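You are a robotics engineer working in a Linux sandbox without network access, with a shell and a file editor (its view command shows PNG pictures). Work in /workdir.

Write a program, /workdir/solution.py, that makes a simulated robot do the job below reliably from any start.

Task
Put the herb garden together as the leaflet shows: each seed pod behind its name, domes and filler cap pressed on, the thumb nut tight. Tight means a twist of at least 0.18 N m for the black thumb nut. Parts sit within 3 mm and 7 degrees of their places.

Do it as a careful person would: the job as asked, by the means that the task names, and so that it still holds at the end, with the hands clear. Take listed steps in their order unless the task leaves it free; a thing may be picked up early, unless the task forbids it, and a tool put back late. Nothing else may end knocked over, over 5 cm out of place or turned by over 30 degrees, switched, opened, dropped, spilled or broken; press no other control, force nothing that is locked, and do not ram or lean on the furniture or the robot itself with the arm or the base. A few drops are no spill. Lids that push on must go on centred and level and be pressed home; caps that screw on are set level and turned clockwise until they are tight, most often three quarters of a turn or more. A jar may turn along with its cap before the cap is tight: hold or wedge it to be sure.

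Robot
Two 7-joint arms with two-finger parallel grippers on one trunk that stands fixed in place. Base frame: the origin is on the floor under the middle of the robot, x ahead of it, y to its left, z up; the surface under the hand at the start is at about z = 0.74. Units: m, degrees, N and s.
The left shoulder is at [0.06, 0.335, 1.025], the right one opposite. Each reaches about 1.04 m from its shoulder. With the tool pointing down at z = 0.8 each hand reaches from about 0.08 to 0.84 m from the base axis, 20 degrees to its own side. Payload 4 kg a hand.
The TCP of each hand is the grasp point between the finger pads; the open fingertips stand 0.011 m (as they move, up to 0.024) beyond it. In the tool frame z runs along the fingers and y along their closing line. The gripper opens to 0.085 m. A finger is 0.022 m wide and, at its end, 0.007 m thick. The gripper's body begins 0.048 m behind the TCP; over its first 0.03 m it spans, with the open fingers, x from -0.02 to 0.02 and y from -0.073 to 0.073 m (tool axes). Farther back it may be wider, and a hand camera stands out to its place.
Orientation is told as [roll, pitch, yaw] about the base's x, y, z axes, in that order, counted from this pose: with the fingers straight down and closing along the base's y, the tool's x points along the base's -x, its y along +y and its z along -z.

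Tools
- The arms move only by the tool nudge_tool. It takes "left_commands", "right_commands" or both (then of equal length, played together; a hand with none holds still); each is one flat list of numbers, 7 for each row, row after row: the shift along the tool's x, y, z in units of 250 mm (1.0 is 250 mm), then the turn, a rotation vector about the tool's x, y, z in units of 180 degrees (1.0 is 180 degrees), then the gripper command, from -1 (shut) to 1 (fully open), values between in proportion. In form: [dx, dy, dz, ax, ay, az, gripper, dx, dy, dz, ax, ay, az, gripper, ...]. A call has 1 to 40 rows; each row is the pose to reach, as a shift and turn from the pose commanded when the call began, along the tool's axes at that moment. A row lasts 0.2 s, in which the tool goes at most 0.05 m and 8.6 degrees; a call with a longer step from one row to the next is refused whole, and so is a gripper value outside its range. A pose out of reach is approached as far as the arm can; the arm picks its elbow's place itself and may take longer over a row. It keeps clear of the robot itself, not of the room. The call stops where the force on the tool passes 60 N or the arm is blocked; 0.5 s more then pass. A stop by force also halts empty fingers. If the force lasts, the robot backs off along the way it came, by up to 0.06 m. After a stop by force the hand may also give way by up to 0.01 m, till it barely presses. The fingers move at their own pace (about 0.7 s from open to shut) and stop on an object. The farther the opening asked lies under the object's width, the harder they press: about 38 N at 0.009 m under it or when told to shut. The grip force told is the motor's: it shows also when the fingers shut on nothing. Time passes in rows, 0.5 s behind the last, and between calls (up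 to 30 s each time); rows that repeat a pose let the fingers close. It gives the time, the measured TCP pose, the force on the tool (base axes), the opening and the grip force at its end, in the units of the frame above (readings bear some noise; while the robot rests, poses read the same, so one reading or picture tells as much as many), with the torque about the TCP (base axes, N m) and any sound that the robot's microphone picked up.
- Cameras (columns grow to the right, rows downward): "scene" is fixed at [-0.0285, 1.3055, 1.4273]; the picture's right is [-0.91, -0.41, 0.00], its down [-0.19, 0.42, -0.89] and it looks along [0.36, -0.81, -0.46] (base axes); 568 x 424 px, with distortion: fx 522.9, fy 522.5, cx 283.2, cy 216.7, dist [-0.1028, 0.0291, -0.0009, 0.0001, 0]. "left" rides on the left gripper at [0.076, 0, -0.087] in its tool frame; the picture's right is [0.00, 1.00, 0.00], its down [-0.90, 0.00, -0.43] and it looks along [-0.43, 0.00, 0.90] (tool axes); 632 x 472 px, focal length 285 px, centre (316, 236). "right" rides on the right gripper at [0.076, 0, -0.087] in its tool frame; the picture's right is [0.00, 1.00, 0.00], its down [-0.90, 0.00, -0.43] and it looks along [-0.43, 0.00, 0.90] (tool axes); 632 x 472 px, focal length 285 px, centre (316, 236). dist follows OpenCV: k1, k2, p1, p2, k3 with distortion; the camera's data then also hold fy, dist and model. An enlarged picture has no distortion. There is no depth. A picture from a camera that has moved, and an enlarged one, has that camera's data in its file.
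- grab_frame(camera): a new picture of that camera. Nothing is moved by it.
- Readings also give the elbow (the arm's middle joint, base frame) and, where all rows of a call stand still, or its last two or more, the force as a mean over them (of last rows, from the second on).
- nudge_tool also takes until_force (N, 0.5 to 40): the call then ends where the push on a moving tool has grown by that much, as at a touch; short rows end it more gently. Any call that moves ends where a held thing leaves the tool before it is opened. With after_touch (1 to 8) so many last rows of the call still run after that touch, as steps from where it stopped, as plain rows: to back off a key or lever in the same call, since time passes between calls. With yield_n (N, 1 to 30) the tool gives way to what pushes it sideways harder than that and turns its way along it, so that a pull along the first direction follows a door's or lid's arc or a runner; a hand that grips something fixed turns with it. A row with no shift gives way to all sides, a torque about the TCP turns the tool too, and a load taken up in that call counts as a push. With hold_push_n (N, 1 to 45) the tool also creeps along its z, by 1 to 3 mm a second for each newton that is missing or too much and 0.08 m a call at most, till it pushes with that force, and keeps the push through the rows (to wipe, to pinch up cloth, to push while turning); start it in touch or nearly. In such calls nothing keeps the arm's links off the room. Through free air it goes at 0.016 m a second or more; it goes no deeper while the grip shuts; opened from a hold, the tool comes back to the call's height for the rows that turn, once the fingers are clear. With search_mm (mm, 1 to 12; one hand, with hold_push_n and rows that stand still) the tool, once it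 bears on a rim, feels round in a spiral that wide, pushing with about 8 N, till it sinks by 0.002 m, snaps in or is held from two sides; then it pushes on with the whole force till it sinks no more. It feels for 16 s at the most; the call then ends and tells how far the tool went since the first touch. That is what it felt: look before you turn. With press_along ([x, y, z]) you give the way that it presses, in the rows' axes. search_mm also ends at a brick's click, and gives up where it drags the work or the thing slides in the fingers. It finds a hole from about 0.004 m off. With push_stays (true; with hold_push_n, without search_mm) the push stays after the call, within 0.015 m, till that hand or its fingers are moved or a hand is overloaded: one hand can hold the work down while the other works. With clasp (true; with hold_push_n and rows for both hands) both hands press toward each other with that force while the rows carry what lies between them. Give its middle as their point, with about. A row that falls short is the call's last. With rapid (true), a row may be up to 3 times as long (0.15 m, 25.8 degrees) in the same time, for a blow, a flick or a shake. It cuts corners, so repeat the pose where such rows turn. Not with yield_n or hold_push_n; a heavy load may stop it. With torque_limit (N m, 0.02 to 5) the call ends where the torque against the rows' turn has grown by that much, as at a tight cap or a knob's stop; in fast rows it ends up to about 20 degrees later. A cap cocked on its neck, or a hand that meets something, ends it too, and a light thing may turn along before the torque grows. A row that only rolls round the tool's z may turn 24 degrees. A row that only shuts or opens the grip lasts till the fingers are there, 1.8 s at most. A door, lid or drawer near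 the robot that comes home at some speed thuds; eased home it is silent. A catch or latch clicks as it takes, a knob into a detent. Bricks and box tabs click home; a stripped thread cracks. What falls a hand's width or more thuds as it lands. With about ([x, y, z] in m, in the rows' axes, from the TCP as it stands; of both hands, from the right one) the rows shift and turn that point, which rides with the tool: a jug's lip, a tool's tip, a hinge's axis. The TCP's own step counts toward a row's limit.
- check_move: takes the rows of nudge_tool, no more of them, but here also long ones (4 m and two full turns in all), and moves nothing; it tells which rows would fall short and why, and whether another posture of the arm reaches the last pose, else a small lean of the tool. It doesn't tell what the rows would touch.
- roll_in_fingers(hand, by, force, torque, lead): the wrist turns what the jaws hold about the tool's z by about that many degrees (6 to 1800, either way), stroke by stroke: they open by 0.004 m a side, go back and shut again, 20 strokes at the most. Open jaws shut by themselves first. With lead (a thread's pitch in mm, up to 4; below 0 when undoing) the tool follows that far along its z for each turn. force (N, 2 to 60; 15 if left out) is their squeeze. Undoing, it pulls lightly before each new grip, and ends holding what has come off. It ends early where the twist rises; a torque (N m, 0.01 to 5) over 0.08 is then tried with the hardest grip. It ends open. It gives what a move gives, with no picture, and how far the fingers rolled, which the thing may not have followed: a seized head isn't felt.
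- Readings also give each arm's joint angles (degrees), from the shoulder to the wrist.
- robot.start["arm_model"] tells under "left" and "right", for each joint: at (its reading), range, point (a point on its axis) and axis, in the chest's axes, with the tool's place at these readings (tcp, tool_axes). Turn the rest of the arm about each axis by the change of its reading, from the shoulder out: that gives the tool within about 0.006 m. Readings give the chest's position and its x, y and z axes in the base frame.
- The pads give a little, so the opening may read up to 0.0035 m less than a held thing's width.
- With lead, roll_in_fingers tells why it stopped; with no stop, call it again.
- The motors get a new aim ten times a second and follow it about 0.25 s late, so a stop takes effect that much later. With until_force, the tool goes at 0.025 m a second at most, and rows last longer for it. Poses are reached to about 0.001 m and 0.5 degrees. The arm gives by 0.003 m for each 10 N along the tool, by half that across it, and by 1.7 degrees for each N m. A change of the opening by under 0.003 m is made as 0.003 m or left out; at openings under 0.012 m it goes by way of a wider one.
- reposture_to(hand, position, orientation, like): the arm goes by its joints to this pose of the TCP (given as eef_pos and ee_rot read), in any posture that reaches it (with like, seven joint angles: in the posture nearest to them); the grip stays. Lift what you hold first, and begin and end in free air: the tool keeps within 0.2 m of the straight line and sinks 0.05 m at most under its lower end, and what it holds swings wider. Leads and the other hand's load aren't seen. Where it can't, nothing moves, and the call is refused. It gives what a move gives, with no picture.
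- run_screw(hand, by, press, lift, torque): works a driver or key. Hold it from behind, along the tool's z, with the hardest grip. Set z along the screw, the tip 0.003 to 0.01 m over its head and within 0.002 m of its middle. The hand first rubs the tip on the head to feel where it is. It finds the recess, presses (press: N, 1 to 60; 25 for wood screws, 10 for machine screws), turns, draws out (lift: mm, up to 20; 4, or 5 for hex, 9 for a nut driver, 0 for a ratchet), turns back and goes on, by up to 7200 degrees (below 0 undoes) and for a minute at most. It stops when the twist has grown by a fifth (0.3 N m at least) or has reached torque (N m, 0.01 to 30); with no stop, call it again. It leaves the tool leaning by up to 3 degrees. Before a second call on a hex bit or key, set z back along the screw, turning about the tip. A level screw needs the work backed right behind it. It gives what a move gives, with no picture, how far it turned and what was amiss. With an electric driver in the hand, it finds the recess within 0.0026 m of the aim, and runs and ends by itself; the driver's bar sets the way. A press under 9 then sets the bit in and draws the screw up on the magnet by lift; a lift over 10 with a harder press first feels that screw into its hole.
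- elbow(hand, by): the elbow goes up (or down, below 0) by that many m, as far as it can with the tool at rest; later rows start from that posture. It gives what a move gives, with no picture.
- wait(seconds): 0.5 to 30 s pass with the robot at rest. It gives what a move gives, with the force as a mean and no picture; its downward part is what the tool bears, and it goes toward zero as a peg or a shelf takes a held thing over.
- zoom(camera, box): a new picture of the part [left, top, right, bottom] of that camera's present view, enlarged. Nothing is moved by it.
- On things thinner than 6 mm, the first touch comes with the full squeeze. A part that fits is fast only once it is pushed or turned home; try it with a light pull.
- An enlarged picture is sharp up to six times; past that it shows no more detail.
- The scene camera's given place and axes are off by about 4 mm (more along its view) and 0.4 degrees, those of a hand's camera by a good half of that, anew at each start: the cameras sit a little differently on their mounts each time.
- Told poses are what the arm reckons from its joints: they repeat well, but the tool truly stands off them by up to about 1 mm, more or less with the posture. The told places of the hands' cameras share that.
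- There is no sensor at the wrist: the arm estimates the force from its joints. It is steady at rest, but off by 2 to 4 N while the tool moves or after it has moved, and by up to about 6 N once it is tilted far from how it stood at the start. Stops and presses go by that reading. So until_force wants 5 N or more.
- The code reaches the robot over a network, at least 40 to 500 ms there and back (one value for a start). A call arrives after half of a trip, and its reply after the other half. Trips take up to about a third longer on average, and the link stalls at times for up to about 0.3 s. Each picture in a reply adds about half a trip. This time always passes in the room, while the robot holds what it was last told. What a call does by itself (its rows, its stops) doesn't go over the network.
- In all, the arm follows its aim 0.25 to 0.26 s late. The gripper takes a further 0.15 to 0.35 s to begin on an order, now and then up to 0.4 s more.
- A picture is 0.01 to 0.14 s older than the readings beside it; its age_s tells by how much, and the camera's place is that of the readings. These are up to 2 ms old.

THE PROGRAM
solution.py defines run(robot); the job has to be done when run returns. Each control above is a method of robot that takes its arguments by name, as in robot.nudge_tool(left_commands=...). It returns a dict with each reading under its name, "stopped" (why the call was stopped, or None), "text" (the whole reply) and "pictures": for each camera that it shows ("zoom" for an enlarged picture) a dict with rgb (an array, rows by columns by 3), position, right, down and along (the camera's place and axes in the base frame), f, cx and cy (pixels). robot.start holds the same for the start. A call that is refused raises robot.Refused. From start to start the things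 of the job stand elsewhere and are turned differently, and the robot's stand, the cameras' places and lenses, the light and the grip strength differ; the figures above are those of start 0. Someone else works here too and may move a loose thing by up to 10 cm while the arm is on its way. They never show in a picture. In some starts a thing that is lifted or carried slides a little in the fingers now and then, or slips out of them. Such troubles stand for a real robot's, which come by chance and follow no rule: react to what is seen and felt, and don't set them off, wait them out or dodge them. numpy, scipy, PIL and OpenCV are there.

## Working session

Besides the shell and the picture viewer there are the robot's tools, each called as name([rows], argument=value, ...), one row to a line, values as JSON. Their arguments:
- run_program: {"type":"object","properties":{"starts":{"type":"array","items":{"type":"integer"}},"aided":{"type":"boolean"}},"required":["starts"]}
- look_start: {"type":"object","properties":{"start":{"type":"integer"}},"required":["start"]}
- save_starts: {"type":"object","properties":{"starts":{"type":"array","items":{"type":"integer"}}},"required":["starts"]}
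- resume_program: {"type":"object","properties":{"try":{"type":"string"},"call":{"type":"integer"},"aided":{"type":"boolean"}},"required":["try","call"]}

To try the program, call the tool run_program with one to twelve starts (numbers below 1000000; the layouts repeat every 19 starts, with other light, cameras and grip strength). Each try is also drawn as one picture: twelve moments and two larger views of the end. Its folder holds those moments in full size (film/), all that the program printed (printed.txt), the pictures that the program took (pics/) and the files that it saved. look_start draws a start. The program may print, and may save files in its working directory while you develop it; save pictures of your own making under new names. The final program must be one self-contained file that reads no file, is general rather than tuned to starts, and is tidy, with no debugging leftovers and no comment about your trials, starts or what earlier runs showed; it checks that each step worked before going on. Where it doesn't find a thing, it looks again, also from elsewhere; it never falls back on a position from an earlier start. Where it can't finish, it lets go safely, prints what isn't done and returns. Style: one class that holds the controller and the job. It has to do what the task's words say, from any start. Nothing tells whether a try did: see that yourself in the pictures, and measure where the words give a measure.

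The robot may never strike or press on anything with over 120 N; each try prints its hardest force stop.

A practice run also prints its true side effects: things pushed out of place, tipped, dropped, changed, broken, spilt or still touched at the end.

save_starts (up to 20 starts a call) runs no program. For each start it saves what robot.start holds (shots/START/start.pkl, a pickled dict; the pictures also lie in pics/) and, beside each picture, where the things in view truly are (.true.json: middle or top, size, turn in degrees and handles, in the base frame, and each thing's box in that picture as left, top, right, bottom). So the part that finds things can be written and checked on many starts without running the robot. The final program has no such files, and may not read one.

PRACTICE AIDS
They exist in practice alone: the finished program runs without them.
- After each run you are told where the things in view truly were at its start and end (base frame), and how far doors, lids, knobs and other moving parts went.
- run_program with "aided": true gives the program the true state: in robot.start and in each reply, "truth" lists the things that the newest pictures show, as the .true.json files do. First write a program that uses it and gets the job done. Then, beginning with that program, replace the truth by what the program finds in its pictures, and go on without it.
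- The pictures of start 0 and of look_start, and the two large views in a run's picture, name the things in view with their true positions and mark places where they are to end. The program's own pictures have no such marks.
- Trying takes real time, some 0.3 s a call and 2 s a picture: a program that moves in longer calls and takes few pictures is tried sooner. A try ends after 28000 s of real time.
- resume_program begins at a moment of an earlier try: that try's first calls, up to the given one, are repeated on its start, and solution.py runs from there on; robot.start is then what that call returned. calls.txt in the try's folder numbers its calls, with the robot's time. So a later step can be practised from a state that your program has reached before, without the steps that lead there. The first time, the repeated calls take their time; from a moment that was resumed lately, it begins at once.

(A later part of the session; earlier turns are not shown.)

View /workdir/v/m1.png

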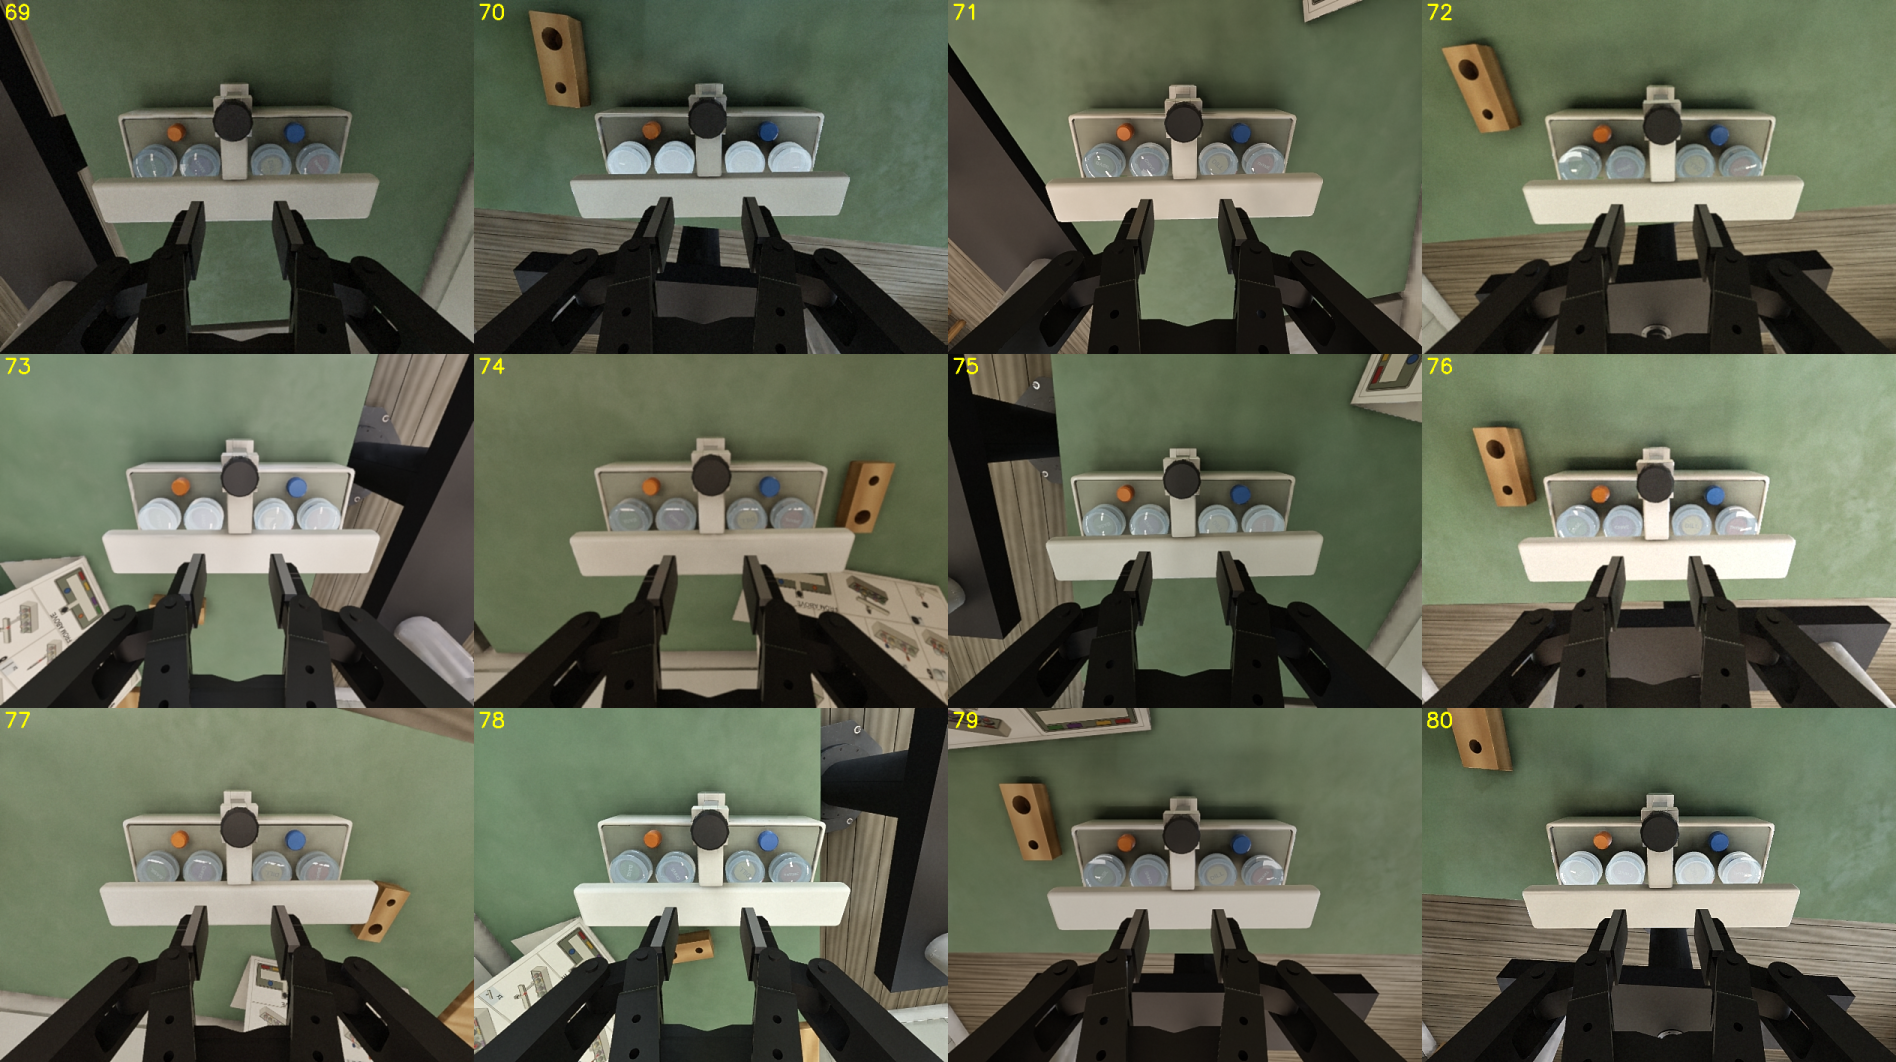

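```bash
cd /workdir; cat src/a_head.py src/e_job.py
```

```text
"""Puts the herb garden together with two arms, guided by the hand cameras.

Lengths are in millimetres and angles in degrees. A pose is a 4 x 4 matrix in the base frame.
A part's own frame stands on the middle of its foot; the frames of trough, deck and hood have
x along their length and y toward the post.
"""
from itertools import islice, product
from types import SimpleNamespace as Record

import cv2
import numpy as np
from scipy.optimize import least_squares, linear_sum_assignment
from scipy.spatial import KDTree
from scipy.spatial.transform import Rotation

HANDS = ('left', 'right')
TABLE = 740.0
WORKSPACE = ((180, 1020), (-760, 760))

# Pixel classes. A pixel is SEEN and of any number of colours, or COVERED by a known thing, or neither.
MAT, PALE, BLACK, BROWN, WOOD, CLEAR, BLUE, PURPLE, RED, ORANGE, YELLOW, GREEN, SEEN, COVERED = (
    1 << bit for bit in range(14))
HERBS = {'basil': GREEN, 'chive': PURPLE, 'dill': YELLOW, 'thyme': RED}
LABEL = GREEN | PURPLE | YELLOW | RED

# What is on the table, in the order in which it is looked for. The post stands in the holder.
LARGE = ('deck', 'trough', 'leaflet', 'hood', 'holder')
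ROUND = (*HERBS, 'basket', 'dome', 'cap', 'dipstick', 'nut')
KIT = {kind: 4 if kind in ('basket', 'dome') else 1 for kind in (*LARGE, 'post', *ROUND)}

# The kit. Deck places are in the deck's frame, the others in the trough's.
DECK_FOOT, DECK_TOP = 64, 6
PLANT_HOLES = [(x, -7.9) for x in (-116, -50.4, 50.4, 116)]
LABEL_Y = -43.9
FILLER_HOLE, DIPSTICK_HOLE = (83, 34.1), (-83, 36)
SOCKET_Y, RIM = 78.5, 72
POST_FOOT, SHOULDER, STUD_TOP = 30, 150, 181
HUB_Y, HUB_TOP = 46, 20
POST_TWIST = 3  # how far the post gives before the hood slips round on it
NUT_DRAG = 1  # how far a last twist of the nut takes the hood along
HOLDER_FLOOR, HOLDER_TOP = 6, 36
SNAP_ON = ('dome', 'cap')
TIGHT = .25  # N m: the twist that the nut has to take, with a margin over the 0.18 N m asked
ATTEMPTS = 4

# How each kind is held: its width, the height of the fingertips on it, the point between the
# pads, how far the jaws are driven under its width, and the turns of the jaws that suit it.
ANY_TURN = range(0, 360, 15)
GRIPS = {
    'deck': Record(width=14, tip=11, pinch=(0, 0, 24), squeeze=12, turns=(90, 270)),
    'basket': Record(width=47, tip=44, pinch=(0, 0, 53), squeeze=3.5, turns=ANY_TURN),
    'dome': Record(width=54, tip=7, pinch=(0, 0, 22), squeeze=2.5, turns=ANY_TURN),
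    'cap': Record(width=28, tip=12, pinch=(0, 0, 21), squeeze=4, turns=ANY_TURN),
    'dipstick': Record(width=22, tip=53.5, pinch=(0, 0, 66), squeeze=4, turns=ANY_TURN),
    'post': Record(width=18, tip=120, pinch=(0, 0, 137), squeeze=12, turns=(0, 90, 180, 270)),
    'hood': Record(width=24, tip=2.5, pinch=(0, 4, 13), squeeze=12, turns=(270, 90)),
    'nut': Record(width=30, tip=4, pinch=(0, 0, 13), squeeze=4, turns=ANY_TURN),
    **{herb: Record(width=30, tip=42, pinch=(0, 0, 51), squeeze=3.5, turns=ANY_TURN) for herb in HERBS},
}

# The robot.
DOWN = np.diag([-1., 1, -1, 1])
SHOULDERS = {'left': np.array([60., 335, 1025]), 'right': np.array([60., -335, 1025])}
UPPER_ARM, FOREARM, WRIST_TO_TCP = 420.8, 314.3, 309.5
NEAREST, FARTHEST = 275, 724
CAMERA = np.array([[0, -.9025, -.4307, 76], [1, 0, 0, 0], [0, -.4307, .9025, -87], [0, 0, 0, 1]])
WIDEST, RELEASE = 85, 8
LEANS = (0, 8, -8, 16, -16, 25, -25, 35, -35)
SURVEY_SPOTS = ((400, 130, 0), (590, 130, 20), (590, 450, 20), (420, 500, 0))
OTHER_SPOTS = ((330, 300, -10), (500, -30, 10), (660, 290, 35), (520, 620, 15))


class HerbGarden:
    """The controller (seeing, planning, moving) and the job."""

    class Setback(Exception):
        """A step did not work out; it may be tried again."""

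    def __init__(self, robot):
        self.robot = robot
        self.scores = [] #DEV
        self.state = robot.start
        self.shapes = self.build_shapes()
        self.parts, self.steps = [], []
        self.working, self.snaps = 'left', 0
        self.mount = {hand: np.eye(4) for hand in HANDS}
        self.mat, self.mat_colour = None, {}
        self.opening = {hand: WIDEST for hand in HANDS}
        self.held = {hand: None for hand in HANDS}

    # ---------------------------------------------------------------- geometry

    @staticmethod
    def frame(x=0., y=0., z=0., roll=0., pitch=0., yaw=0.):
        pose = np.eye(4)
        pose[:3, :3] = Rotation.from_euler('xyz', [roll, pitch, yaw], degrees=True).as_matrix()
        pose[:3, 3] = x, y, z
        return pose

    @staticmethod
    def apply(pose, points):
        return np.asarray(points) @ pose[:3, :3].T + pose[:3, 3]

    @staticmethod
    def shifted(pose, x=0., y=0., z=0.):
        moved = pose.copy()
        moved[:3, 3] += x, y, z
        return moved

    @staticmethod
    def heading(vector):
        return np.degrees(np.arctan2(vector[1], vector[0]))

    @staticmethod
    def resample(loop, spacing):
        """Evenly spaced points on a closed polygon, and the edge that each lies on."""
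        closed = np.vstack([loop, loop[:1]])
        way = np.r_[0, np.cumsum(np.linalg.norm(np.diff(closed, axis=0), axis=1))]
        count = max(8, int(way[-1] / spacing))
        at = (np.arange(count) + .5) * way[-1] / count
        points = np.column_stack([np.interp(at, way, column) for column in closed.T])
        return points, np.searchsorted(way, at) - 1

    def solid(self, colours, levels, core=(0, 0), at=(0, 0), on=None, lean=0.):
        """A convex body: a rectangle (half sizes: core) grown by a radius at each (z, radius).

        With `on` it is a flat mark on that body of its shape, on its underside if at z = 0.
        `lean` shears it along y.
        """
        angles = np.radians(np.arange(4.5, 360, 9))
        circle = np.column_stack([np.cos(angles), np.sin(angles)])

        def ring(z, radius, inset=0.):
            half = np.maximum(np.array(core) - max(inset - radius, 0), 0)
            flat = np.sign(circle) * half + circle * max(radius - inset, .01) + at
            return np.column_stack([flat + (0, lean * z), np.full(len(flat), z)])

        heights, radii = np.array(levels, float).T
        skin = [self.resample(ring(z, np.interp(z, heights, radii)), 4)[0]
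                for z in np.unique(np.r_[heights, np.arange(heights[0], heights[-1], 14)])]
        skin += [self.resample(ring(heights[-1], radii[-1], inset), 10)[0]
                 for inset in np.arange(8, min(core) + radii[-1], 8)]
        return Record(colours=colours, on=on, skin=np.vstack(skin),
                      corners=np.vstack([ring(z, radius) for z, radius in levels]))

    def skin(self, kind):
        return np.vstack([body.skin for body in self.shapes[kind] if body.on is None])

    def top(self, part):
        return self.apply(part.pose, self.skin(part.kind))[:, 2].max()

    def lying(self, kind):
        """The pose of a part that has rolled onto its side: its middle over the origin, its top toward x."""
        skin = self.skin(kind)
        poses = [self.frame(pitch=tilt) @ self.frame(*-skin.mean(axis=0)) for tilt in range(76, 105)]
        return min((self.shifted(pose, z=-self.apply(pose, skin)[:, 2].min()) for pose in poses),
                   key=lambda pose: self.apply(pose, skin)[:, 2].mean())

    def inverted(self, kind):
        return self.frame(z=self.skin(kind)[:, 2].max(), pitch=180)

    @staticmethod
    def tipped(pose):
        """By how many quarter turns a part is tipped: 0 upright, 1 on its side, 2 upside down."""
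        return int(round(1 - pose[2, 2]))

    def build_shapes(self):
        """What each kind of thing looks like: its bodies, then the marks on them."""
        solid = self.solid
        shapes = {
            'trough': [
                solid(PALE, [(0, 5), (3, 8), (RIM - 2, 8), (RIM, 6.5)], (157, 52)),
                solid(PALE, [(0, .5), (RIM, .5)], (18, 18), (0, SOCKET_Y)),
                solid(0, [(RIM, .3)], (9.2, 9.2), (0, SOCKET_Y), on=1)],
            'deck': [
                solid(PALE | LABEL, [(0, 5), (DECK_TOP, 5)], (153, 48)),
                solid(0, [(DECK_TOP, 3), (28, 3), (30, 1)], (4, 27)),
                *[solid(LABEL, [(DECK_TOP, .1)], (24.8, 6.8), (x, LABEL_Y), on=0)
                  for x, _ in PLANT_HOLES],
                *[solid(0, [(DECK_TOP, 21.2)], at=hole, on=0) for hole in PLANT_HOLES],
                solid(0, [(DECK_TOP, 10.5)], at=FILLER_HOLE, on=0),
                solid(0, [(DECK_TOP, 7.8)], at=DIPSTICK_HOLE, on=0)],
            'basket': [
                solid(BLACK, [(41.5, 23.5), (55, 23.5), (56, 22.5)]),
                solid(BLACK, [(0, 15), (2, 16), (41.5, 21.6)])],
            'dome': [solid(CLEAR | PALE, [(0, 27.2), (27, 27.2), (36, 21.2)])],
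            'cap': [
                solid(BLUE, [(10.4, 13.7), (22.8, 13.7), (24, 12.5)]),
                solid(BLUE, [(0, 9), (2, 10.3), (10.4, 10.3)]),
                solid(0, [(0, 8.8)], on=1)],
            'dipstick': [
                solid(ORANGE | WOOD, [(50.5, 11), (68.5, 11), (71, 8.5)]),
                solid(PALE | BLACK, [(0, 6), (2, 7.2), (50.5, 7.2)])],
            'post head': [
                solid(0, [(SHOULDER, .1)], (8.8, 8.8)),
                solid(0, [(SHOULDER, .1), (167.5, .1)], (5.9, 5.9)),
                solid(0, [(169, 3), (STUD_TOP - 1, 3), (STUD_TOP, 2.1)]),
                solid(0, [(167.5, .1)], (5.9, 5.9), on=1),
                solid(0, [(169, .1)], (4.6, 4.6), on=1),
                solid(0, [(STUD_TOP, 2.1)], on=2)],
            'hood': [
                solid(PALE, [(0, 1), (3, 4), (17, 4), (20, 1)], (136, 20), (0, -37.5)),
                solid(PALE, [(0, .5), (HUB_TOP, .5)], (15, 15), (0, HUB_Y)),
                solid(PALE, [(2, 1), (16, 1)], (11, 23), (0, 8.5)),
                solid(0, [(HUB_TOP, .2)], (6.3, 6.3), (0, HUB_Y), on=1)],
            'nut': [
                solid(BLACK, [(0, 14), (1.3, 15.2), (15.2, 15.2), (18, 12.5)]),
                solid(0, [(0, 4.2)], on=0)],
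            'holder': [
                solid(WOOD, [(0, 1), (HOLDER_TOP, 1)], (24, 59), (0, -30)),
                solid(BROWN | BLACK, [(HOLDER_TOP, 8.3)], at=(0, -63), on=0)],
            'leaflet': [solid(PALE, [(0, 1), (260, 1)], (210, 1), lean=.577)],
        }
        for herb, colour in HERBS.items():
            shapes[herb] = [solid(colour, [(46, 15), (52, 15), (54, 13.2)]),
                            solid(BROWN | BLACK, [(0, 11.5), (1.5, 12.5), (28, 15), (46, 15)])]
        shapes['post'] = [solid(0, [(0, .1), (SHOULDER, .1)], (8.8, 8.8)), *shapes['post head'][1:3]]
        shapes['fallen post'] = [Record(**{**vars(body), 'colours': PALE | BLACK}) for body in shapes['post']]
        shapes['seated deck'] = [solid(0, [(DECK_TOP, 5)], (153, 48)), *shapes['deck'][1:]]
        for kind in ROUND:
            shapes['seated ' + kind] = shapes[kind][:1]
        shapes.update({'seated post': shapes['post head'], 'seated hood': shapes['hood'], 'hub': shapes['hood'][1::2]})
        return shapes

    # ---------------------------------------------------------------- planning

    def grasp(self, part, turn, lean):
        """The tool's pose that holds a part, with the jaws at this turn and leaning about their line."""
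        grip = GRIPS[part.kind]
        tip = self.fingertip(grip.width)
        if not self.tipped(part.pose):
            angle = np.radians(lean)
            bite = (grip.pinch[2] - grip.tip - 11 * abs(np.sin(angle))) / np.cos(angle)
            return part.pose @ self.tool_pose(*grip.pinch, 0, lean, turn) @ self.frame(z=bite - tip)
        pose = part.pose @ self.tool_pose(0, 0, max(grip.pinch[2] - 8, 13), 0, lean, turn) @ self.frame(z=5 - tip)
        floor = self.apply(part.pose, self.skin(part.kind))[:, 2].min()
        return self.shifted(pose, z=max(0, floor + 2 - self.bottom(pose, self.hand_boxes(grip.width)[:1])))

    def awkwardness(self, hand, pose, climb):
        return self.strain(hand, pose) + self.strain(hand, self.shifted(pose, z=climb))

    def crowding(self, cloud, pose, gaps, least=3.5):
        room = min(self.room(cloud, pose, self.hand_boxes(gap), .5) for gap in gaps)
        room = min(room, self.bottom(pose, self.hand_boxes(0)[10:]) - TABLE - 10)
        return np.inf if room < least else 30 / room - 1

    def plan_put(self, hand, hold, place, swing, cloud):
        """The cost and turn of the best way to set a held part into a place, with the jaws level."""
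        on_stud = place.kind == 'nut' and place.base
        if on_stud and hold[2, 2] > -.995:
            return np.inf, None
        width, options = GRIPS[place.kind].width, []
        for turn in place.turns:
            pose = self.seat(place, turn) @ np.linalg.inv(hold)
            if abs(pose[2, 1]) < .13:
                options.append((self.awkwardness(hand, pose, place.entry + 15)
                                + abs(self.swing(hand, pose) - (300 if on_stud else swing)) / 90, turn, pose))
        best = np.inf, None
        for cost, turn, pose in sorted(options, key=lambda option: option[0]):
            if cost < best[0]:
                cost += self.crowding(cloud, pose, (width, width + RELEASE), 1 if self.held[hand] else 3.5)
                best = min(best, (cost, turn), key=lambda option: option[0])
        return best

    def plan_pick(self, part, place, cloud):
        """The best hand, turn, lean and opening to take a part with for a place, or None.

        A part that is to be tipped by a quarter turn is best held so that the hand leans half of it at either end.
        """
        grip, ideal = GRIPS[part.kind], 45 * (self.tipped(part.pose) + self.tipped(place.pose))
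        leans = dict.fromkeys(side * ideal + lean for lean in LEANS for side in (1, -1))
        turns = [turn for turn in grip.turns if abs((part.pose @ self.frame(yaw=turn))[2, 1]) < .13]
        options = []
        for turn, lean in product(turns, leans):
            pose = self.grasp(part, turn, lean)
            for hand in HANDS:
                cost = (self.awkwardness(hand, pose, 50) + abs(abs(lean) - ideal) / 5 + (hand != self.working)
                        + abs(self.swing(hand, pose) - self.swing(hand, self.tool(hand))) / 120
                        + 8 * (part.kind == 'hood' and turn != grip.turns[0]))
                options.append(Record(hand=hand, turn=turn, lean=lean, pose=pose, cost=cost, place=place))
        best, hopeless = Record(cost=np.inf), set()
        for option in sorted(options, key=lambda option: option.cost):
            if option.cost >= best.cost:
                break
            family = option.hand, option.lean, part.kind in ROUND or option.turn
            if family in hopeless:
                continue
            crowding, option.opening = min(
                (self.crowding(cloud, option.pose, (grip.width, grip.width + spare)) + extra, grip.width + spare)
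                for spare, extra in ((16, 0), (9, 2)))
            option.cost += crowding
            if option.cost < best.cost:
                cost, _ = self.plan_put(option.hand, np.linalg.inv(option.pose) @ part.pose, place,
< truncated lines 294-480 >
... search_mm=4)
                if self.lower(hand, self.shifted(self.tool(hand), z=goal[2, 3] - self.tool(hand)[2, 3])) < leeway:
                    return
        raise self.Setback(f'the {place.kind} did not go into its place')

    def release(self, hand, place):
        """Opens the fingers round the held part, which now stands at this place."""
        hold, self.held[hand] = self.held[hand], None
        hold.part.pose = self.shifted(hold.seat, *(self.tool(hand) @ hold.pose - hold.seat)[:2, 3])
        if place.base:
            hold.part.place, place.part = place, hold.part
            self.settle()
        else:
            hold.part.upset = place.kind in ROUND
        self.grip(hand, GRIPS[place.kind].width + RELEASE)

    def reach_over(self, hand, point, opening):
        """Brings the fingertips, pointing down and at this opening, over a point; returns the pose that touches it."""
        yaw = self.heading(-self.tool(hand)[:3, 0])
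        touch = self.tool_pose(*point + (0, 0, self.fingertip(opening)), yaw=yaw)
        over = self.shifted(touch, z=20)
        if np.linalg.norm((touch - self.tool(hand))[:2, 3]) < 25:
            self.move(hand, self.shifted(self.tool(hand), z=(over - self.tool(hand))[2, 3]))
        else:
            self.travel(hand, self.above(hand, over, max(opening, self.gap(hand))))
        self.grip(hand, opening)
        self.descend(hand, self.shifted(touch, z=10))
        return touch

    def press_home(self, place):
        """Presses on top of a part with the shut fingers till it snaps in."""
        hand, part = place.hand, place.part
        for _ in range(3):
            touch = self.reach_over(hand, np.r_[part.pose[:2, 3], self.top(part)], 0)
            if self.lower(hand, self.shifted(touch, z=-4)) < 14:
                self.push(hand, 45, 12)
            if self.snaps > place.snaps:
                return
            self.inspect(hand, part)
        print(f'The {part.kind} was pressed and is seen in its place, but no snap was heard.')

    def draw_near(self, hand):
        """Slides the trough, by the handle of the deck in it, to where the hands reach all its places."""
        trough = self.part('trough')
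        needs = [('right', (*hole, 170)) for hole in PLANT_HOLES]
        needs += [('left', (*FILLER_HOLE, 170)), ('left', (*DIPSTICK_HOLE, 190)), ('left', (0, SOCKET_Y, 260))]
        cloud = self.obstacles(trough)
        boxes = np.array([[body.corners.min(axis=0), body.corners.max(axis=0)] for body in self.shapes['trough']])

        def shortfall(shift):
            """How far places lie beyond both hands, and beyond the hand on their parts' side."""
            both = usual = 0
            for side, spot in needs:
                pose = self.tool_pose(*self.apply(trough.pose, spot) + (*shift, 0))
                excess = {arm: np.linalg.norm(self.wrist(arm, pose)) - FARTHEST for arm in HANDS}
                both, usual = max(both, min(excess.values()) + 25), max(usual, excess[side] + 15)
            return 20 * both + 3 * usual

        def room(shift):
            """The way left to other things, or till the trough juts out too far over the mat's edge."""
            pose = self.shifted(trough.pose, *shift)
            feet = self.apply(pose, list(product(*boxes[0].T)))[:, :2].tolist()
            inside = min(cv2.pointPolygonTest(self.mat, foot, True) for foot in feet)
            return min(self.room(cloud, pose, boxes), inside + 25)

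        shifts = np.array(list(product(range(0, -280, -10), range(-180, 181, 10))), float)
        costs = [shortfall(shift) + np.linalg.norm(shift) for shift in shifts]
        least, best = min(room((0, 0)) - 1, 12), (np.inf, None)
        for cost, shift in sorted(zip(costs, shifts), key=lambda option: option[0]):
            if cost < best[0] and room(shift) > least:
                cost += 4 * max(0, least + 13 - room(shift))
                if cost < best[0] and all(room(shift * share) > least for share in np.linspace(0, 1, 8)):
                    best = cost, shift
        if best[1].any():
            trough.pose = self.shifted(trough.pose, *best[1])
            self.move(hand, self.shifted(self.tool(hand), *best[1]), 10)

    def turn(self, hand, angle, opening, sink=0., step=24., **options):
        count = int(np.ceil(abs(angle) / step))
        rows = [((0, 0, sink * share), (0, 0, angle * share), opening) for share in np.arange(1, count + 1) / count]
        return self.nudge(hand, rows, **options)

    def resists(self, hand):
        """Twists the nut on with the hardest grip and tells if it took a tight nut's twist.

        The arm's own reckoning of the torque drifts, so the twist is what drops away as the fingers open.
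        """
        width = GRIPS['nut'].width
        self.grip(hand, width - 12)
        self.turn(hand, 20, width - 12, step=4)
        torque = self.state[hand + '_wrist_torque'][2]
        self.grip(hand, width + 12)
        return torque - self.state[hand + '_wrist_torque'][2] > TIGHT

    def straddle(self, hand, nut):
        """Brings the open fingers round the nut on its stud."""
        touch = self.reach_over(hand, self.apply(nut.pose, (0, 0, 24)), GRIPS['nut'].width + 12)
        if self.lower(hand, self.shifted(touch, z=-18)) > 5:
            raise self.Setback('the fingers met something on their way round the nut')

    def tighten(self, place):
        """Runs the nut down the stud, with a grip so light that it slips when the nut seats, then tightens it."""
        hand, width = place.hand, GRIPS['nut'].width
        light, wide = width - 4, width + 12
        grip_point = self.apply(place.part.pose, (0, 0, 3.5))
        if np.linalg.norm((self.tool(hand)[:3, 3] - grip_point)[:2]) > 25:
            self.straddle(hand, place.part)
        resisted = 0
        for stroke in range(16):
            self.grip(hand, wide)
            sink = min(self.tool(hand)[2, 3] - grip_point[2] - self.fingertip(width), 2)
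            self.turn(hand, self.swing(hand, self.tool(hand)) - 330, wide, sink)
            self.grip(hand, light)
            if abs(self.gap(hand) - width) > 2:
                self.forget(place.part)
                raise self.Setback('the nut came off the stud')
            self.turn(hand, 260, light)
            resisted = resisted + 1 if stroke > 4 and self.resists(hand) else 0
            if resisted == 2:
                return
        raise self.Setback('the nut did not get tight')

    def retighten(self, place):
        """Gives the seated nut one more twist and makes sure that it takes it."""
        self.straddle(place.hand, place.part)
        for _ in range(4):
            self.turn(place.hand, -20, self.opening[place.hand])
            if self.resists(place.hand):
                return
        raise self.Setback('the nut did not get tight')

    def straighten(self, hood, nut):
        """Turns the hood back in line with the trough, as the nut drags it round by its play.

        That in turn eases the nut a little, so it gets another twist.
        """
        plan, grip = self.plan_pick(hood, hood.place, self.obstacles(hood)), GRIPS['hood']
        if plan is None:
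            raise self.Setback('no hand can get at the hood')
        hand = plan.hand
        for attempt in range(3):
            self.travel(hand, self.above(hand, self.shifted(plan.pose, z=90), plan.opening), plan.opening)
            pose, askew = self.locate_hood(hood, self.look(hand))
            self.spy(hand) #DEV
            if abs(askew) < (1.7, 1.7, 3.5)[attempt]:
                return
            goal = self.grasp(Record(kind='hood', pose=pose), plan.turn, plan.lean)
            self.descend(hand, self.shifted(goal, z=25))
            if self.lower(hand, goal) > 2.5:
                raise self.Setback('the fingers met something on their way round the hood')
            self.grip(hand, grip.width - grip.squeeze)
            axis = self.frame(*self.apply(pose, (0, HUB_Y, 0)))
            turns = np.linspace(0, NUT_DRAG - askew - np.sign(askew) * (POST_TWIST + attempt), 6)[1:]
            self.follow(hand, [axis @ self.frame(yaw=turn) @ np.linalg.inv(axis) @ self.tool(hand) for turn in turns])
            self.grip(hand, plan.opening)
            self.retighten(nut.place)
        raise self.Setback('the hood stays askew')

    def bring(self, place):
        """Fetches a part and sets it into its place, by way of the table if one grip won't do."""
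        for _ in range(5):
            loose = [part for part in self.parts if part.kind == place.kind and not part.place]
            if not loose:
                raise self.Setback(f'no {place.kind} was found')
            hand, goal = self.pick(min(loose, key=lambda part: (not self.tipped(part.pose), part.pose[0, 3])), place)
            place.hand, place.snaps = hand, self.snaps
            self.insert(hand, goal)
            if goal is place:
                break
            self.release(hand, goal)
        else:
            raise self.Setback(f'no hand can bring the {place.kind} to its place')
        if place.kind == 'deck':
            self.draw_near(hand)
        elif place.kind in SNAP_ON and self.snaps == place.snaps:
            self.push(hand, 22)
        elif place.kind == 'nut':
            self.turn(hand, self.swing(hand, self.tool(hand)) - 45, self.opening[hand], step=20, hold_push_n=5)
            place.pose = self.frame(0, HUB_Y, HUB_TOP)
        self.release(hand, place)

    def install(self, place):
        """Does one step of the leaflet, or what is left of it."""
        place.base = self.part(place.on)
        if not place.part:
            self.bring(place)
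        if place.kind in SNAP_ON and self.snaps == place.snaps:
            self.press_home(place)
        elif place.kind == 'nut':
            self.tighten(place)
        self.inspect(place.hand, place.part)
        if place.kind == 'nut':
            self.straighten(place.base, place.part)

    def inspect(self, hand, part):
        """Makes sure that a part sits in its place, with a look from the side if one from above leaves doubt."""
        if np.linalg.norm((self.tool(hand) - part.pose)[:2, 3]) < 60:
            self.rise(hand, 45)
            if self.is_seated(part, self.look(hand)):
                return
        if not any(self.is_seated(part, view) for view in self.views_of(hand, part)):
            self.forget(part)
            raise self.Setback(f'the {part.kind} is not seen in its place')

    # ---------------------------------------------------------------- the job

    def read_labels(self, views):
        """The herb that each plant hole is labelled with."""
        deck, votes = self.part('deck'), np.zeros((len(PLANT_HOLES), len(HERBS)))
        for (row, (x, _)), view in product(enumerate(PLANT_HOLES), views):
            spots = [(x + dx, LABEL_Y + dy, DECK_TOP) for dx, dy in product(range(-22, 23, 4), (-5, 0, 5))]
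            classes = self.classes_at(view, self.project(view, self.apply(deck.pose, spots)))
            votes[row] += [np.count_nonzero(classes & colour) for colour in HERBS.values()]
        return [list(HERBS)[column] for column in linear_sum_assignment(-votes)[1]]

    def places(self, herbs):
        """The leaflet's steps, in its order. `entry` is how deep a part goes in once it meets its place."""
        def place(kind, base, x, y, z, entry, turns=ANY_TURN):
            return Record(kind=kind, on=base, base=None, part=None, pose=self.frame(x, y, z), entry=entry, turns=turns)

        return [
            place('deck', 'trough', 0, 0, DECK_FOOT, 8, (0,)),
            *[place('basket', 'deck', *hole, DECK_TOP - 40, 40) for hole in PLANT_HOLES],
            *[place(herb, 'deck', *hole, DECK_TOP - 24, 40) for herb, hole in zip(herbs, PLANT_HOLES)],
            *[place('dome', 'deck', *hole, DECK_TOP + 9, 7) for hole in PLANT_HOLES],
            place('cap', 'deck', *FILLER_HOLE, DECK_TOP - 8, 8),
            place('dipstick', 'deck', *DIPSTICK_HOLE, DECK_TOP - 50.5, 50),
            place('post', 'trough', 0, SOCKET_Y, POST_FOOT, RIM - POST_FOOT, (0, 90, 180, 270)),
            place('hood', 'post', 0, -HUB_Y, SHOULDER, STUD_TOP - SHOULDER, (0,)),
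            place('nut', 'hood', 0, HUB_Y, HUB_TOP + 6, 5)]

    def set_down(self, hand):
        """Puts what a hand holds on the mat, upright if that can be done, or back where it was taken."""
        hold, cloud = self.held[hand], self.obstacles()
        places = self.standing_places(hold.part) + ([] if hold.part.kind in LARGE else self.lying_places(hold.part))
        within_reach = (place for place in places if self.plan_put(hand, hold.pose, place, 180, cloud)[1] is not None)
        for place in (*islice(within_reach, 2), hold.origin):
            try:
                self.insert(hand, place)
                return self.release(hand, place)
            except self.Setback:
                if place is hold.origin or not self.held[hand]:
                    raise

    def let_go(self):
        """Sets down what a hand holds and lifts the working hand clear."""
        for hand in HANDS:
            if self.held[hand]:
                self.set_down(hand)
        if self.working:
            self.grip(self.working, min(self.gap(self.working) + RELEASE, WIDEST))
            self.rise(self.working, 30)

    def recover(self):
        """Frees the hands after a setback, makes sure of the loose things and looks for those that are missing."""
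        self.let_go()
        views = self.overview('right', SURVEY_SPOTS) + self.overview('left', SURVEY_SPOTS)
        self.review(views)
        self.complete(views, KIT, upset=True)

    def persist(self, task, remedy):
        """Runs a task, and again after the remedy whenever it meets with a setback."""
        for attempt in range(1, ATTEMPTS + 1):
            try:
                if attempt > 1:
                    remedy()
                return task()
            except self.Setback as setback:
                if attempt == ATTEMPTS:
                    raise
                print(f'Trying again, as {setback}.')

    def run(self):
        done = 0
        self.steps = self.places(HERBS)
        try:
            self.steps = self.places(self.read_labels(self.persist(self.survey, lambda: None)))
            for place in self.steps:
                self.persist(lambda: self.install(place), self.recover)
                done += 1
        except self.Setback as setback:
            print(f'Giving up, as {setback}. Not done:', ', '.join(place.kind for place in self.steps[done:]))
        else:
            print('The herb garden is put together.')
        try:
            self.persist(self.withdraw, lambda: None)
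        except self.Setback as setback:
            print(f'The hands could not be cleared, as {setback}.')

    def withdraw(self):
        if any(self.held.values()):
            self.let_go()
        if self.working:
            self.park(self.working)


def run(robot):
    HerbGarden(robot).run()
```

```bash
cd /workdir; sed -n 1,400p src/e_job.py | sed -n 45,250p
```

```text
        """
        grip, ideal = GRIPS[part.kind], 45 * (self.tipped(part.pose) + self.tipped(place.pose))
        leans = dict.fromkeys(side * ideal + lean for lean in LEANS for side in (1, -1))
        turns = [turn for turn in grip.turns if abs((part.pose @ self.frame(yaw=turn))[2, 1]) < .13]
        options = []
        for turn, lean in product(turns, leans):
            pose = self.grasp(part, turn, lean)
            for hand in HANDS:
                cost = (self.awkwardness(hand, pose, 50) + abs(abs(lean) - ideal) / 5 + (hand != self.working)
                        + abs(self.swing(hand, pose) - self.swing(hand, self.tool(hand))) / 120
                        + 8 * (part.kind == 'hood' and turn != grip.turns[0]))
                options.append(Record(hand=hand, turn=turn, lean=lean, pose=pose, cost=cost, place=place))
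        best, hopeless = Record(cost=np.inf), set()
        for option in sorted(options, key=lambda option: option.cost):
            if option.cost >= best.cost:
                break
            family = option.hand, option.lean, part.kind in ROUND or option.turn
            if family in hopeless:
                continue
            crowding, option.opening = min(
                (self.crowding(cloud, option.pose, (grip.width, grip.width + spare)) + extra, grip.width + spare)
                for spare, extra in ((16, 0), (9, 2)))
            option.cost += crowding
            if option.cost < best.cost:
                cost, _ = self.plan_put(option.hand, np.linalg.inv(option.pose) @ part.pose, place,
                                        self.swing(option.hand, option.pose), cloud)
                if cost == np.inf:
                    hopeless.add(family)
                option.cost += cost
                best = min(best, option, key=lambda option: option.cost)
        return best if best.cost < np.inf else None

    def plan(self, part, place):
        """The plan to take a part to its place or, if one grip won't do, a stage nearer to it; or None.

        A fallen part is first stood up. Where that can't be done at once, it is laid down so that it can.
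        """
        cloud, tipped = self.obstacles(part), self.tipped(part.pose)
        direct = not tipped and self.plan_pick(part, place, cloud)
        if direct:
            return direct
        standing = self.standing_places(part)

        def set_upright(thing):
            return next(filter(None, (self.plan_pick(thing, spot, cloud) for spot in standing)), None)

        plan = tipped < 2 and set_upright(part)
        if plan or not tipped:
            return plan
        options = []
        for spot in self.lying_places(part):
            plan = self.plan_pick(part, spot, cloud)
            sequel = plan and set_upright(spot)
            if sequel:
                options.append((plan.cost + sequel.cost, plan))
        return min(options, key=lambda option: option[0], default=(0, None))[1]

    def seat(self, place, turn):
        base = place.base.pose if place.base else np.eye(4)
        if place.kind == 'nut' and place.base:
            return self.frame(*self.apply(base, place.pose[:3, 3]), yaw=turn)
        return base @ place.pose @ self.frame(yaw=turn)

    def free_spots(self, part, stances):
        """Places on the mat where a part has room in one of these stances; those that both hands reach first."""
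        things, skin = KDTree(self.obstacles(part)[:, :2]), self.skin(part.kind)[::7]
        spots = np.array([spot for spot in product(range(280, 700, 20), range(-500, 501, 20))
                          if cv2.pointPolygonTest(self.mat, spot, True) > 50], float)
        far = np.max([np.linalg.norm(spots - shoulder[:2], axis=1) for shoulder in SHOULDERS.values()], axis=0)
        handy = -np.maximum(far - 660, 0) / 2 - abs(spots[:, 0] - 480) / 20
        options = []
        for stance in stances:
            foot = spots[:, None] + self.apply(stance, skin)[:, :2]
            free = np.minimum(things.query(foot, distance_upper_bound=70)[0].min(axis=1), 70)
            inside = foot[..., 0].min(axis=1) - self.mat[:, 0].min()
            worth = free + handy + 50 * np.minimum(np.minimum(free, inside) - 15, 0)
            for _ in range(3):
                best = worth.argmax()
                options.append((worth[best], self.shifted(stance, *spots[best], TABLE)))
                worth[np.linalg.norm(spots - spots[best], axis=1) < 100] = -np.inf
        return [Record(kind=part.kind, base=None, pose=pose, entry=20,
                       turns=(0,) if part.kind in LARGE else GRIPS[part.kind].turns)
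                for _, pose in sorted(options, key=lambda option: -option[0])]

    def standing_places(self, part):
        """Where to put a part down upright, or to change the grip on it."""
        turns = range(0, 360, 30) if part.kind in LARGE else (0,)
        places = self.free_spots(part, [self.frame(yaw=turn) for turn in turns])[:18]
        if part.kind == 'post':
            places.insert(0, Record(kind='post', base=None, pose=self.shifted(self.part('holder').pose, z=HOLDER_FLOOR),
                                    entry=HOLDER_TOP - HOLDER_FLOOR, turns=GRIPS['post'].turns))
        return places

    def lying_places(self, part):
        lying = self.lying(part.kind)
        return self.free_spots(part, [self.frame(yaw=turn) @ lying for turn in (70, 110, 180, 250, 290)])

    # ---------------------------------------------------------------- handling

    def approach(self, part, place):
        """Brings a hand's open fingers just over a part; returns the plan for it, or None if it has moved."""
        if part.upset:
            hand = HANDS[int(part.pose[1, 3] < 0)]
            self.relocate(part, list(islice(self.views_of(hand, part), 2)))
        plan = self.plan(part, place)
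        if plan is None:
            self.make_room(part)
            return None
        hand, by_head = plan.hand, part.kind == 'post' and not self.tipped(part.pose)
        lookout = self.shifted(plan.pose, z=45) @ self.frame(-50 * by_head)
        self.travel(hand, self.above(hand, lookout, plan.opening), plan.opening)
        for allowed in (6, 3):
            before = part.pose
            if by_head:
                if not self.locate_top(hand, part):
                    self.forget(part)
                    raise self.Setback('the post is no longer where it was')
            else:
                view = self.look(hand)
                if not self.locate(part, view):
                    part.upset = self.tipped(part.pose) > 0
                    if not part.upset:
                        self.relocate(part, [view])
                    return None
            if np.linalg.norm(part.pose[:3, 3] - before[:3, 3]) > allowed:
                return None
            if allowed == 6:
                plan.pose = self.grasp(part, plan.turn, plan.lean)
                low = self.bottom(plan.pose, self.hand_boxes(plan.opening))
                self.descend(hand, self.shifted(plan.pose, z=self.top(part) + 8 - low))
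        return plan

    def make_room(self, part):
        """Moves aside a small loose part that stands in the way of the fingers."""
        tree = KDTree(self.apply(part.pose, self.skin(part.kind)))
        near = [(tree.query(self.apply(other.pose, self.skin(other.kind)))[0].min(), other) for other in self.parts
                if other.kind in ROUND and not other.place and other is not part]
        for distance, other in sorted(near, key=lambda option: option[0]):
            spot = self.standing_places(other)[0]
            if distance < 60 and self.plan(other, spot):
                hand, spot = self.pick(other, spot)
                self.insert(hand, spot)
                self.release(hand, spot)
                return
        raise self.Setback(f'no hand can get at the {part.kind}')

    def pick(self, part, place):
        """Takes a part for a place. Returns the hand and the place it can bring the part to."""
        plan = next(filter(None, (self.approach(part, place) for _ in range(7))), None)
        if plan is None:
            raise self.Setback(f'the {part.kind} could not be measured')
        hand, grip = plan.hand, GRIPS[part.kind]
        if self.lower(hand, plan.pose) > 2.5 and self.lower(hand, plan.pose) > 2.5:
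            raise self.Setback(f'the fingers met something on their way round the {part.kind}')
        self.grip(hand, grip.width - grip.squeeze)
        if not -4 < self.gap(hand) - grip.width < 2.5 or self.state[hand + '_grip_force'] < 5:
            self.grip(hand, plan.opening)
            raise self.Setback(f'the fingers did not get hold of the {part.kind}')
        hold = np.linalg.inv(self.tool(hand)) @ part.pose
        hold[1, 3] -= self.apply(hold, grip.pinch)[1]
        origin = Record(kind=part.kind, base=None, pose=part.pose, entry=HOLDER_TOP, turns=(0,))
        self.held[hand] = Record(part=part, pose=hold, gap=self.gap(hand), origin=origin)
        return hand, plan.place

    def descend(self, hand, goal):
        """Goes across at the present height, then down to the goal."""
        start = self.tool(hand)
        corner = self.within_reach(hand, self.shifted(goal, z=max(0, start[2, 3] - goal[2, 3])))
        path = self.line(hand, start, corner, 25)
        if np.linalg.norm(corner[:2, 3] - start[:2, 3]) > 10:
            path.append(corner)
        self.follow(hand, path + [self.within_reach(hand, pose) for pose in self.line(hand, corner, goal, 18)])

    def aim(self, hand, place):
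        """Measures the held part and its place from close by; returns the tool's pose that seats it."""
        hold = self.held[hand]
        for _ in range(4):
            _, turn = self.plan_put(hand, hold.pose, place, self.swing(hand, self.tool(hand)), self.obstacles())
            if turn is None:
                raise self.Setback(f'the {place.kind} cannot be brought to its place as it is held')
            planned = self.seat(place, turn) @ np.linalg.inv(hold.pose)
            aside, height = {'deck': (45, 150), 'hood': (45, 10), 'nut': (70, 10)}.get(place.kind, (50, 10))
            lookout = self.shifted(planned, z=place.entry + height) @ self.frame(-aside)
            self.travel(hand, self.above(hand, lookout, self.gap(hand)))
            view = self.look(hand)
            self.locate_held(hand, view)
            if place.base and not self.locate_trough(view, by_deck=place.on == 'deck'):
                self.relocate_trough(self.overview(HANDS[hand == 'left'], SURVEY_SPOTS[:2] + OTHER_SPOTS[1:2]))
                continue
            if place.base and place.on in ('post', 'hood') and not self.locate_top(hand, place.base):
                continue
            hold.seat = self.seat(place, turn)
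            goal = hold.seat @ np.linalg.inv(hold.pose)
            if np.linalg.norm(goal[:3, 3] - planned[:3, 3]) < 10:
                return goal
        raise self.Setback(f'the place of the {place.kind} could not be measured')

    def insert(self, hand, place):
        """Brings the held part into its place, feeling for the way if it catches on a rim.

        The hood would swing in the fingers under that push, so it is lifted and aimed anew instead.
        """
        for _ in range(4):
            goal = self.aim(hand, place)
            self.travel(hand, self.shifted(goal, z=place.entry + 16))
            self.move(hand, self.shifted(goal, z=place.entry + 7))
```

```bash
cd /workdir; for s in 69 72; do cat runs/025_start$s/printed.txt; grep -n "RAISED" runs/025_start$s/log.txt | cut -c1-200; done
```

```text
Trying again, as the dipstick cannot be brought to its place as it is held.
The herb garden is put together.
445:434 c267 aim RAISED Setback('the dipstick cannot be brought to its place as it is held')
446:434 c267 insert RAISED Setback('the dipstick cannot be brought to its place as it is held')
447:434 c267 install RAISED Setback('the dipstick cannot be brought to its place as it is held')
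Trying again, as the dipstick cannot be brought to its place as it is held.
The herb garden is put together.
435:497 c258 aim RAISED Setback('the dipstick cannot be brought to its place as it is held')
436:497 c258 insert RAISED Setback('the dipstick cannot be brought to its place as it is held')
437:497 c258 install RAISED Setback('the dipstick cannot be brought to its place as it is held')
```

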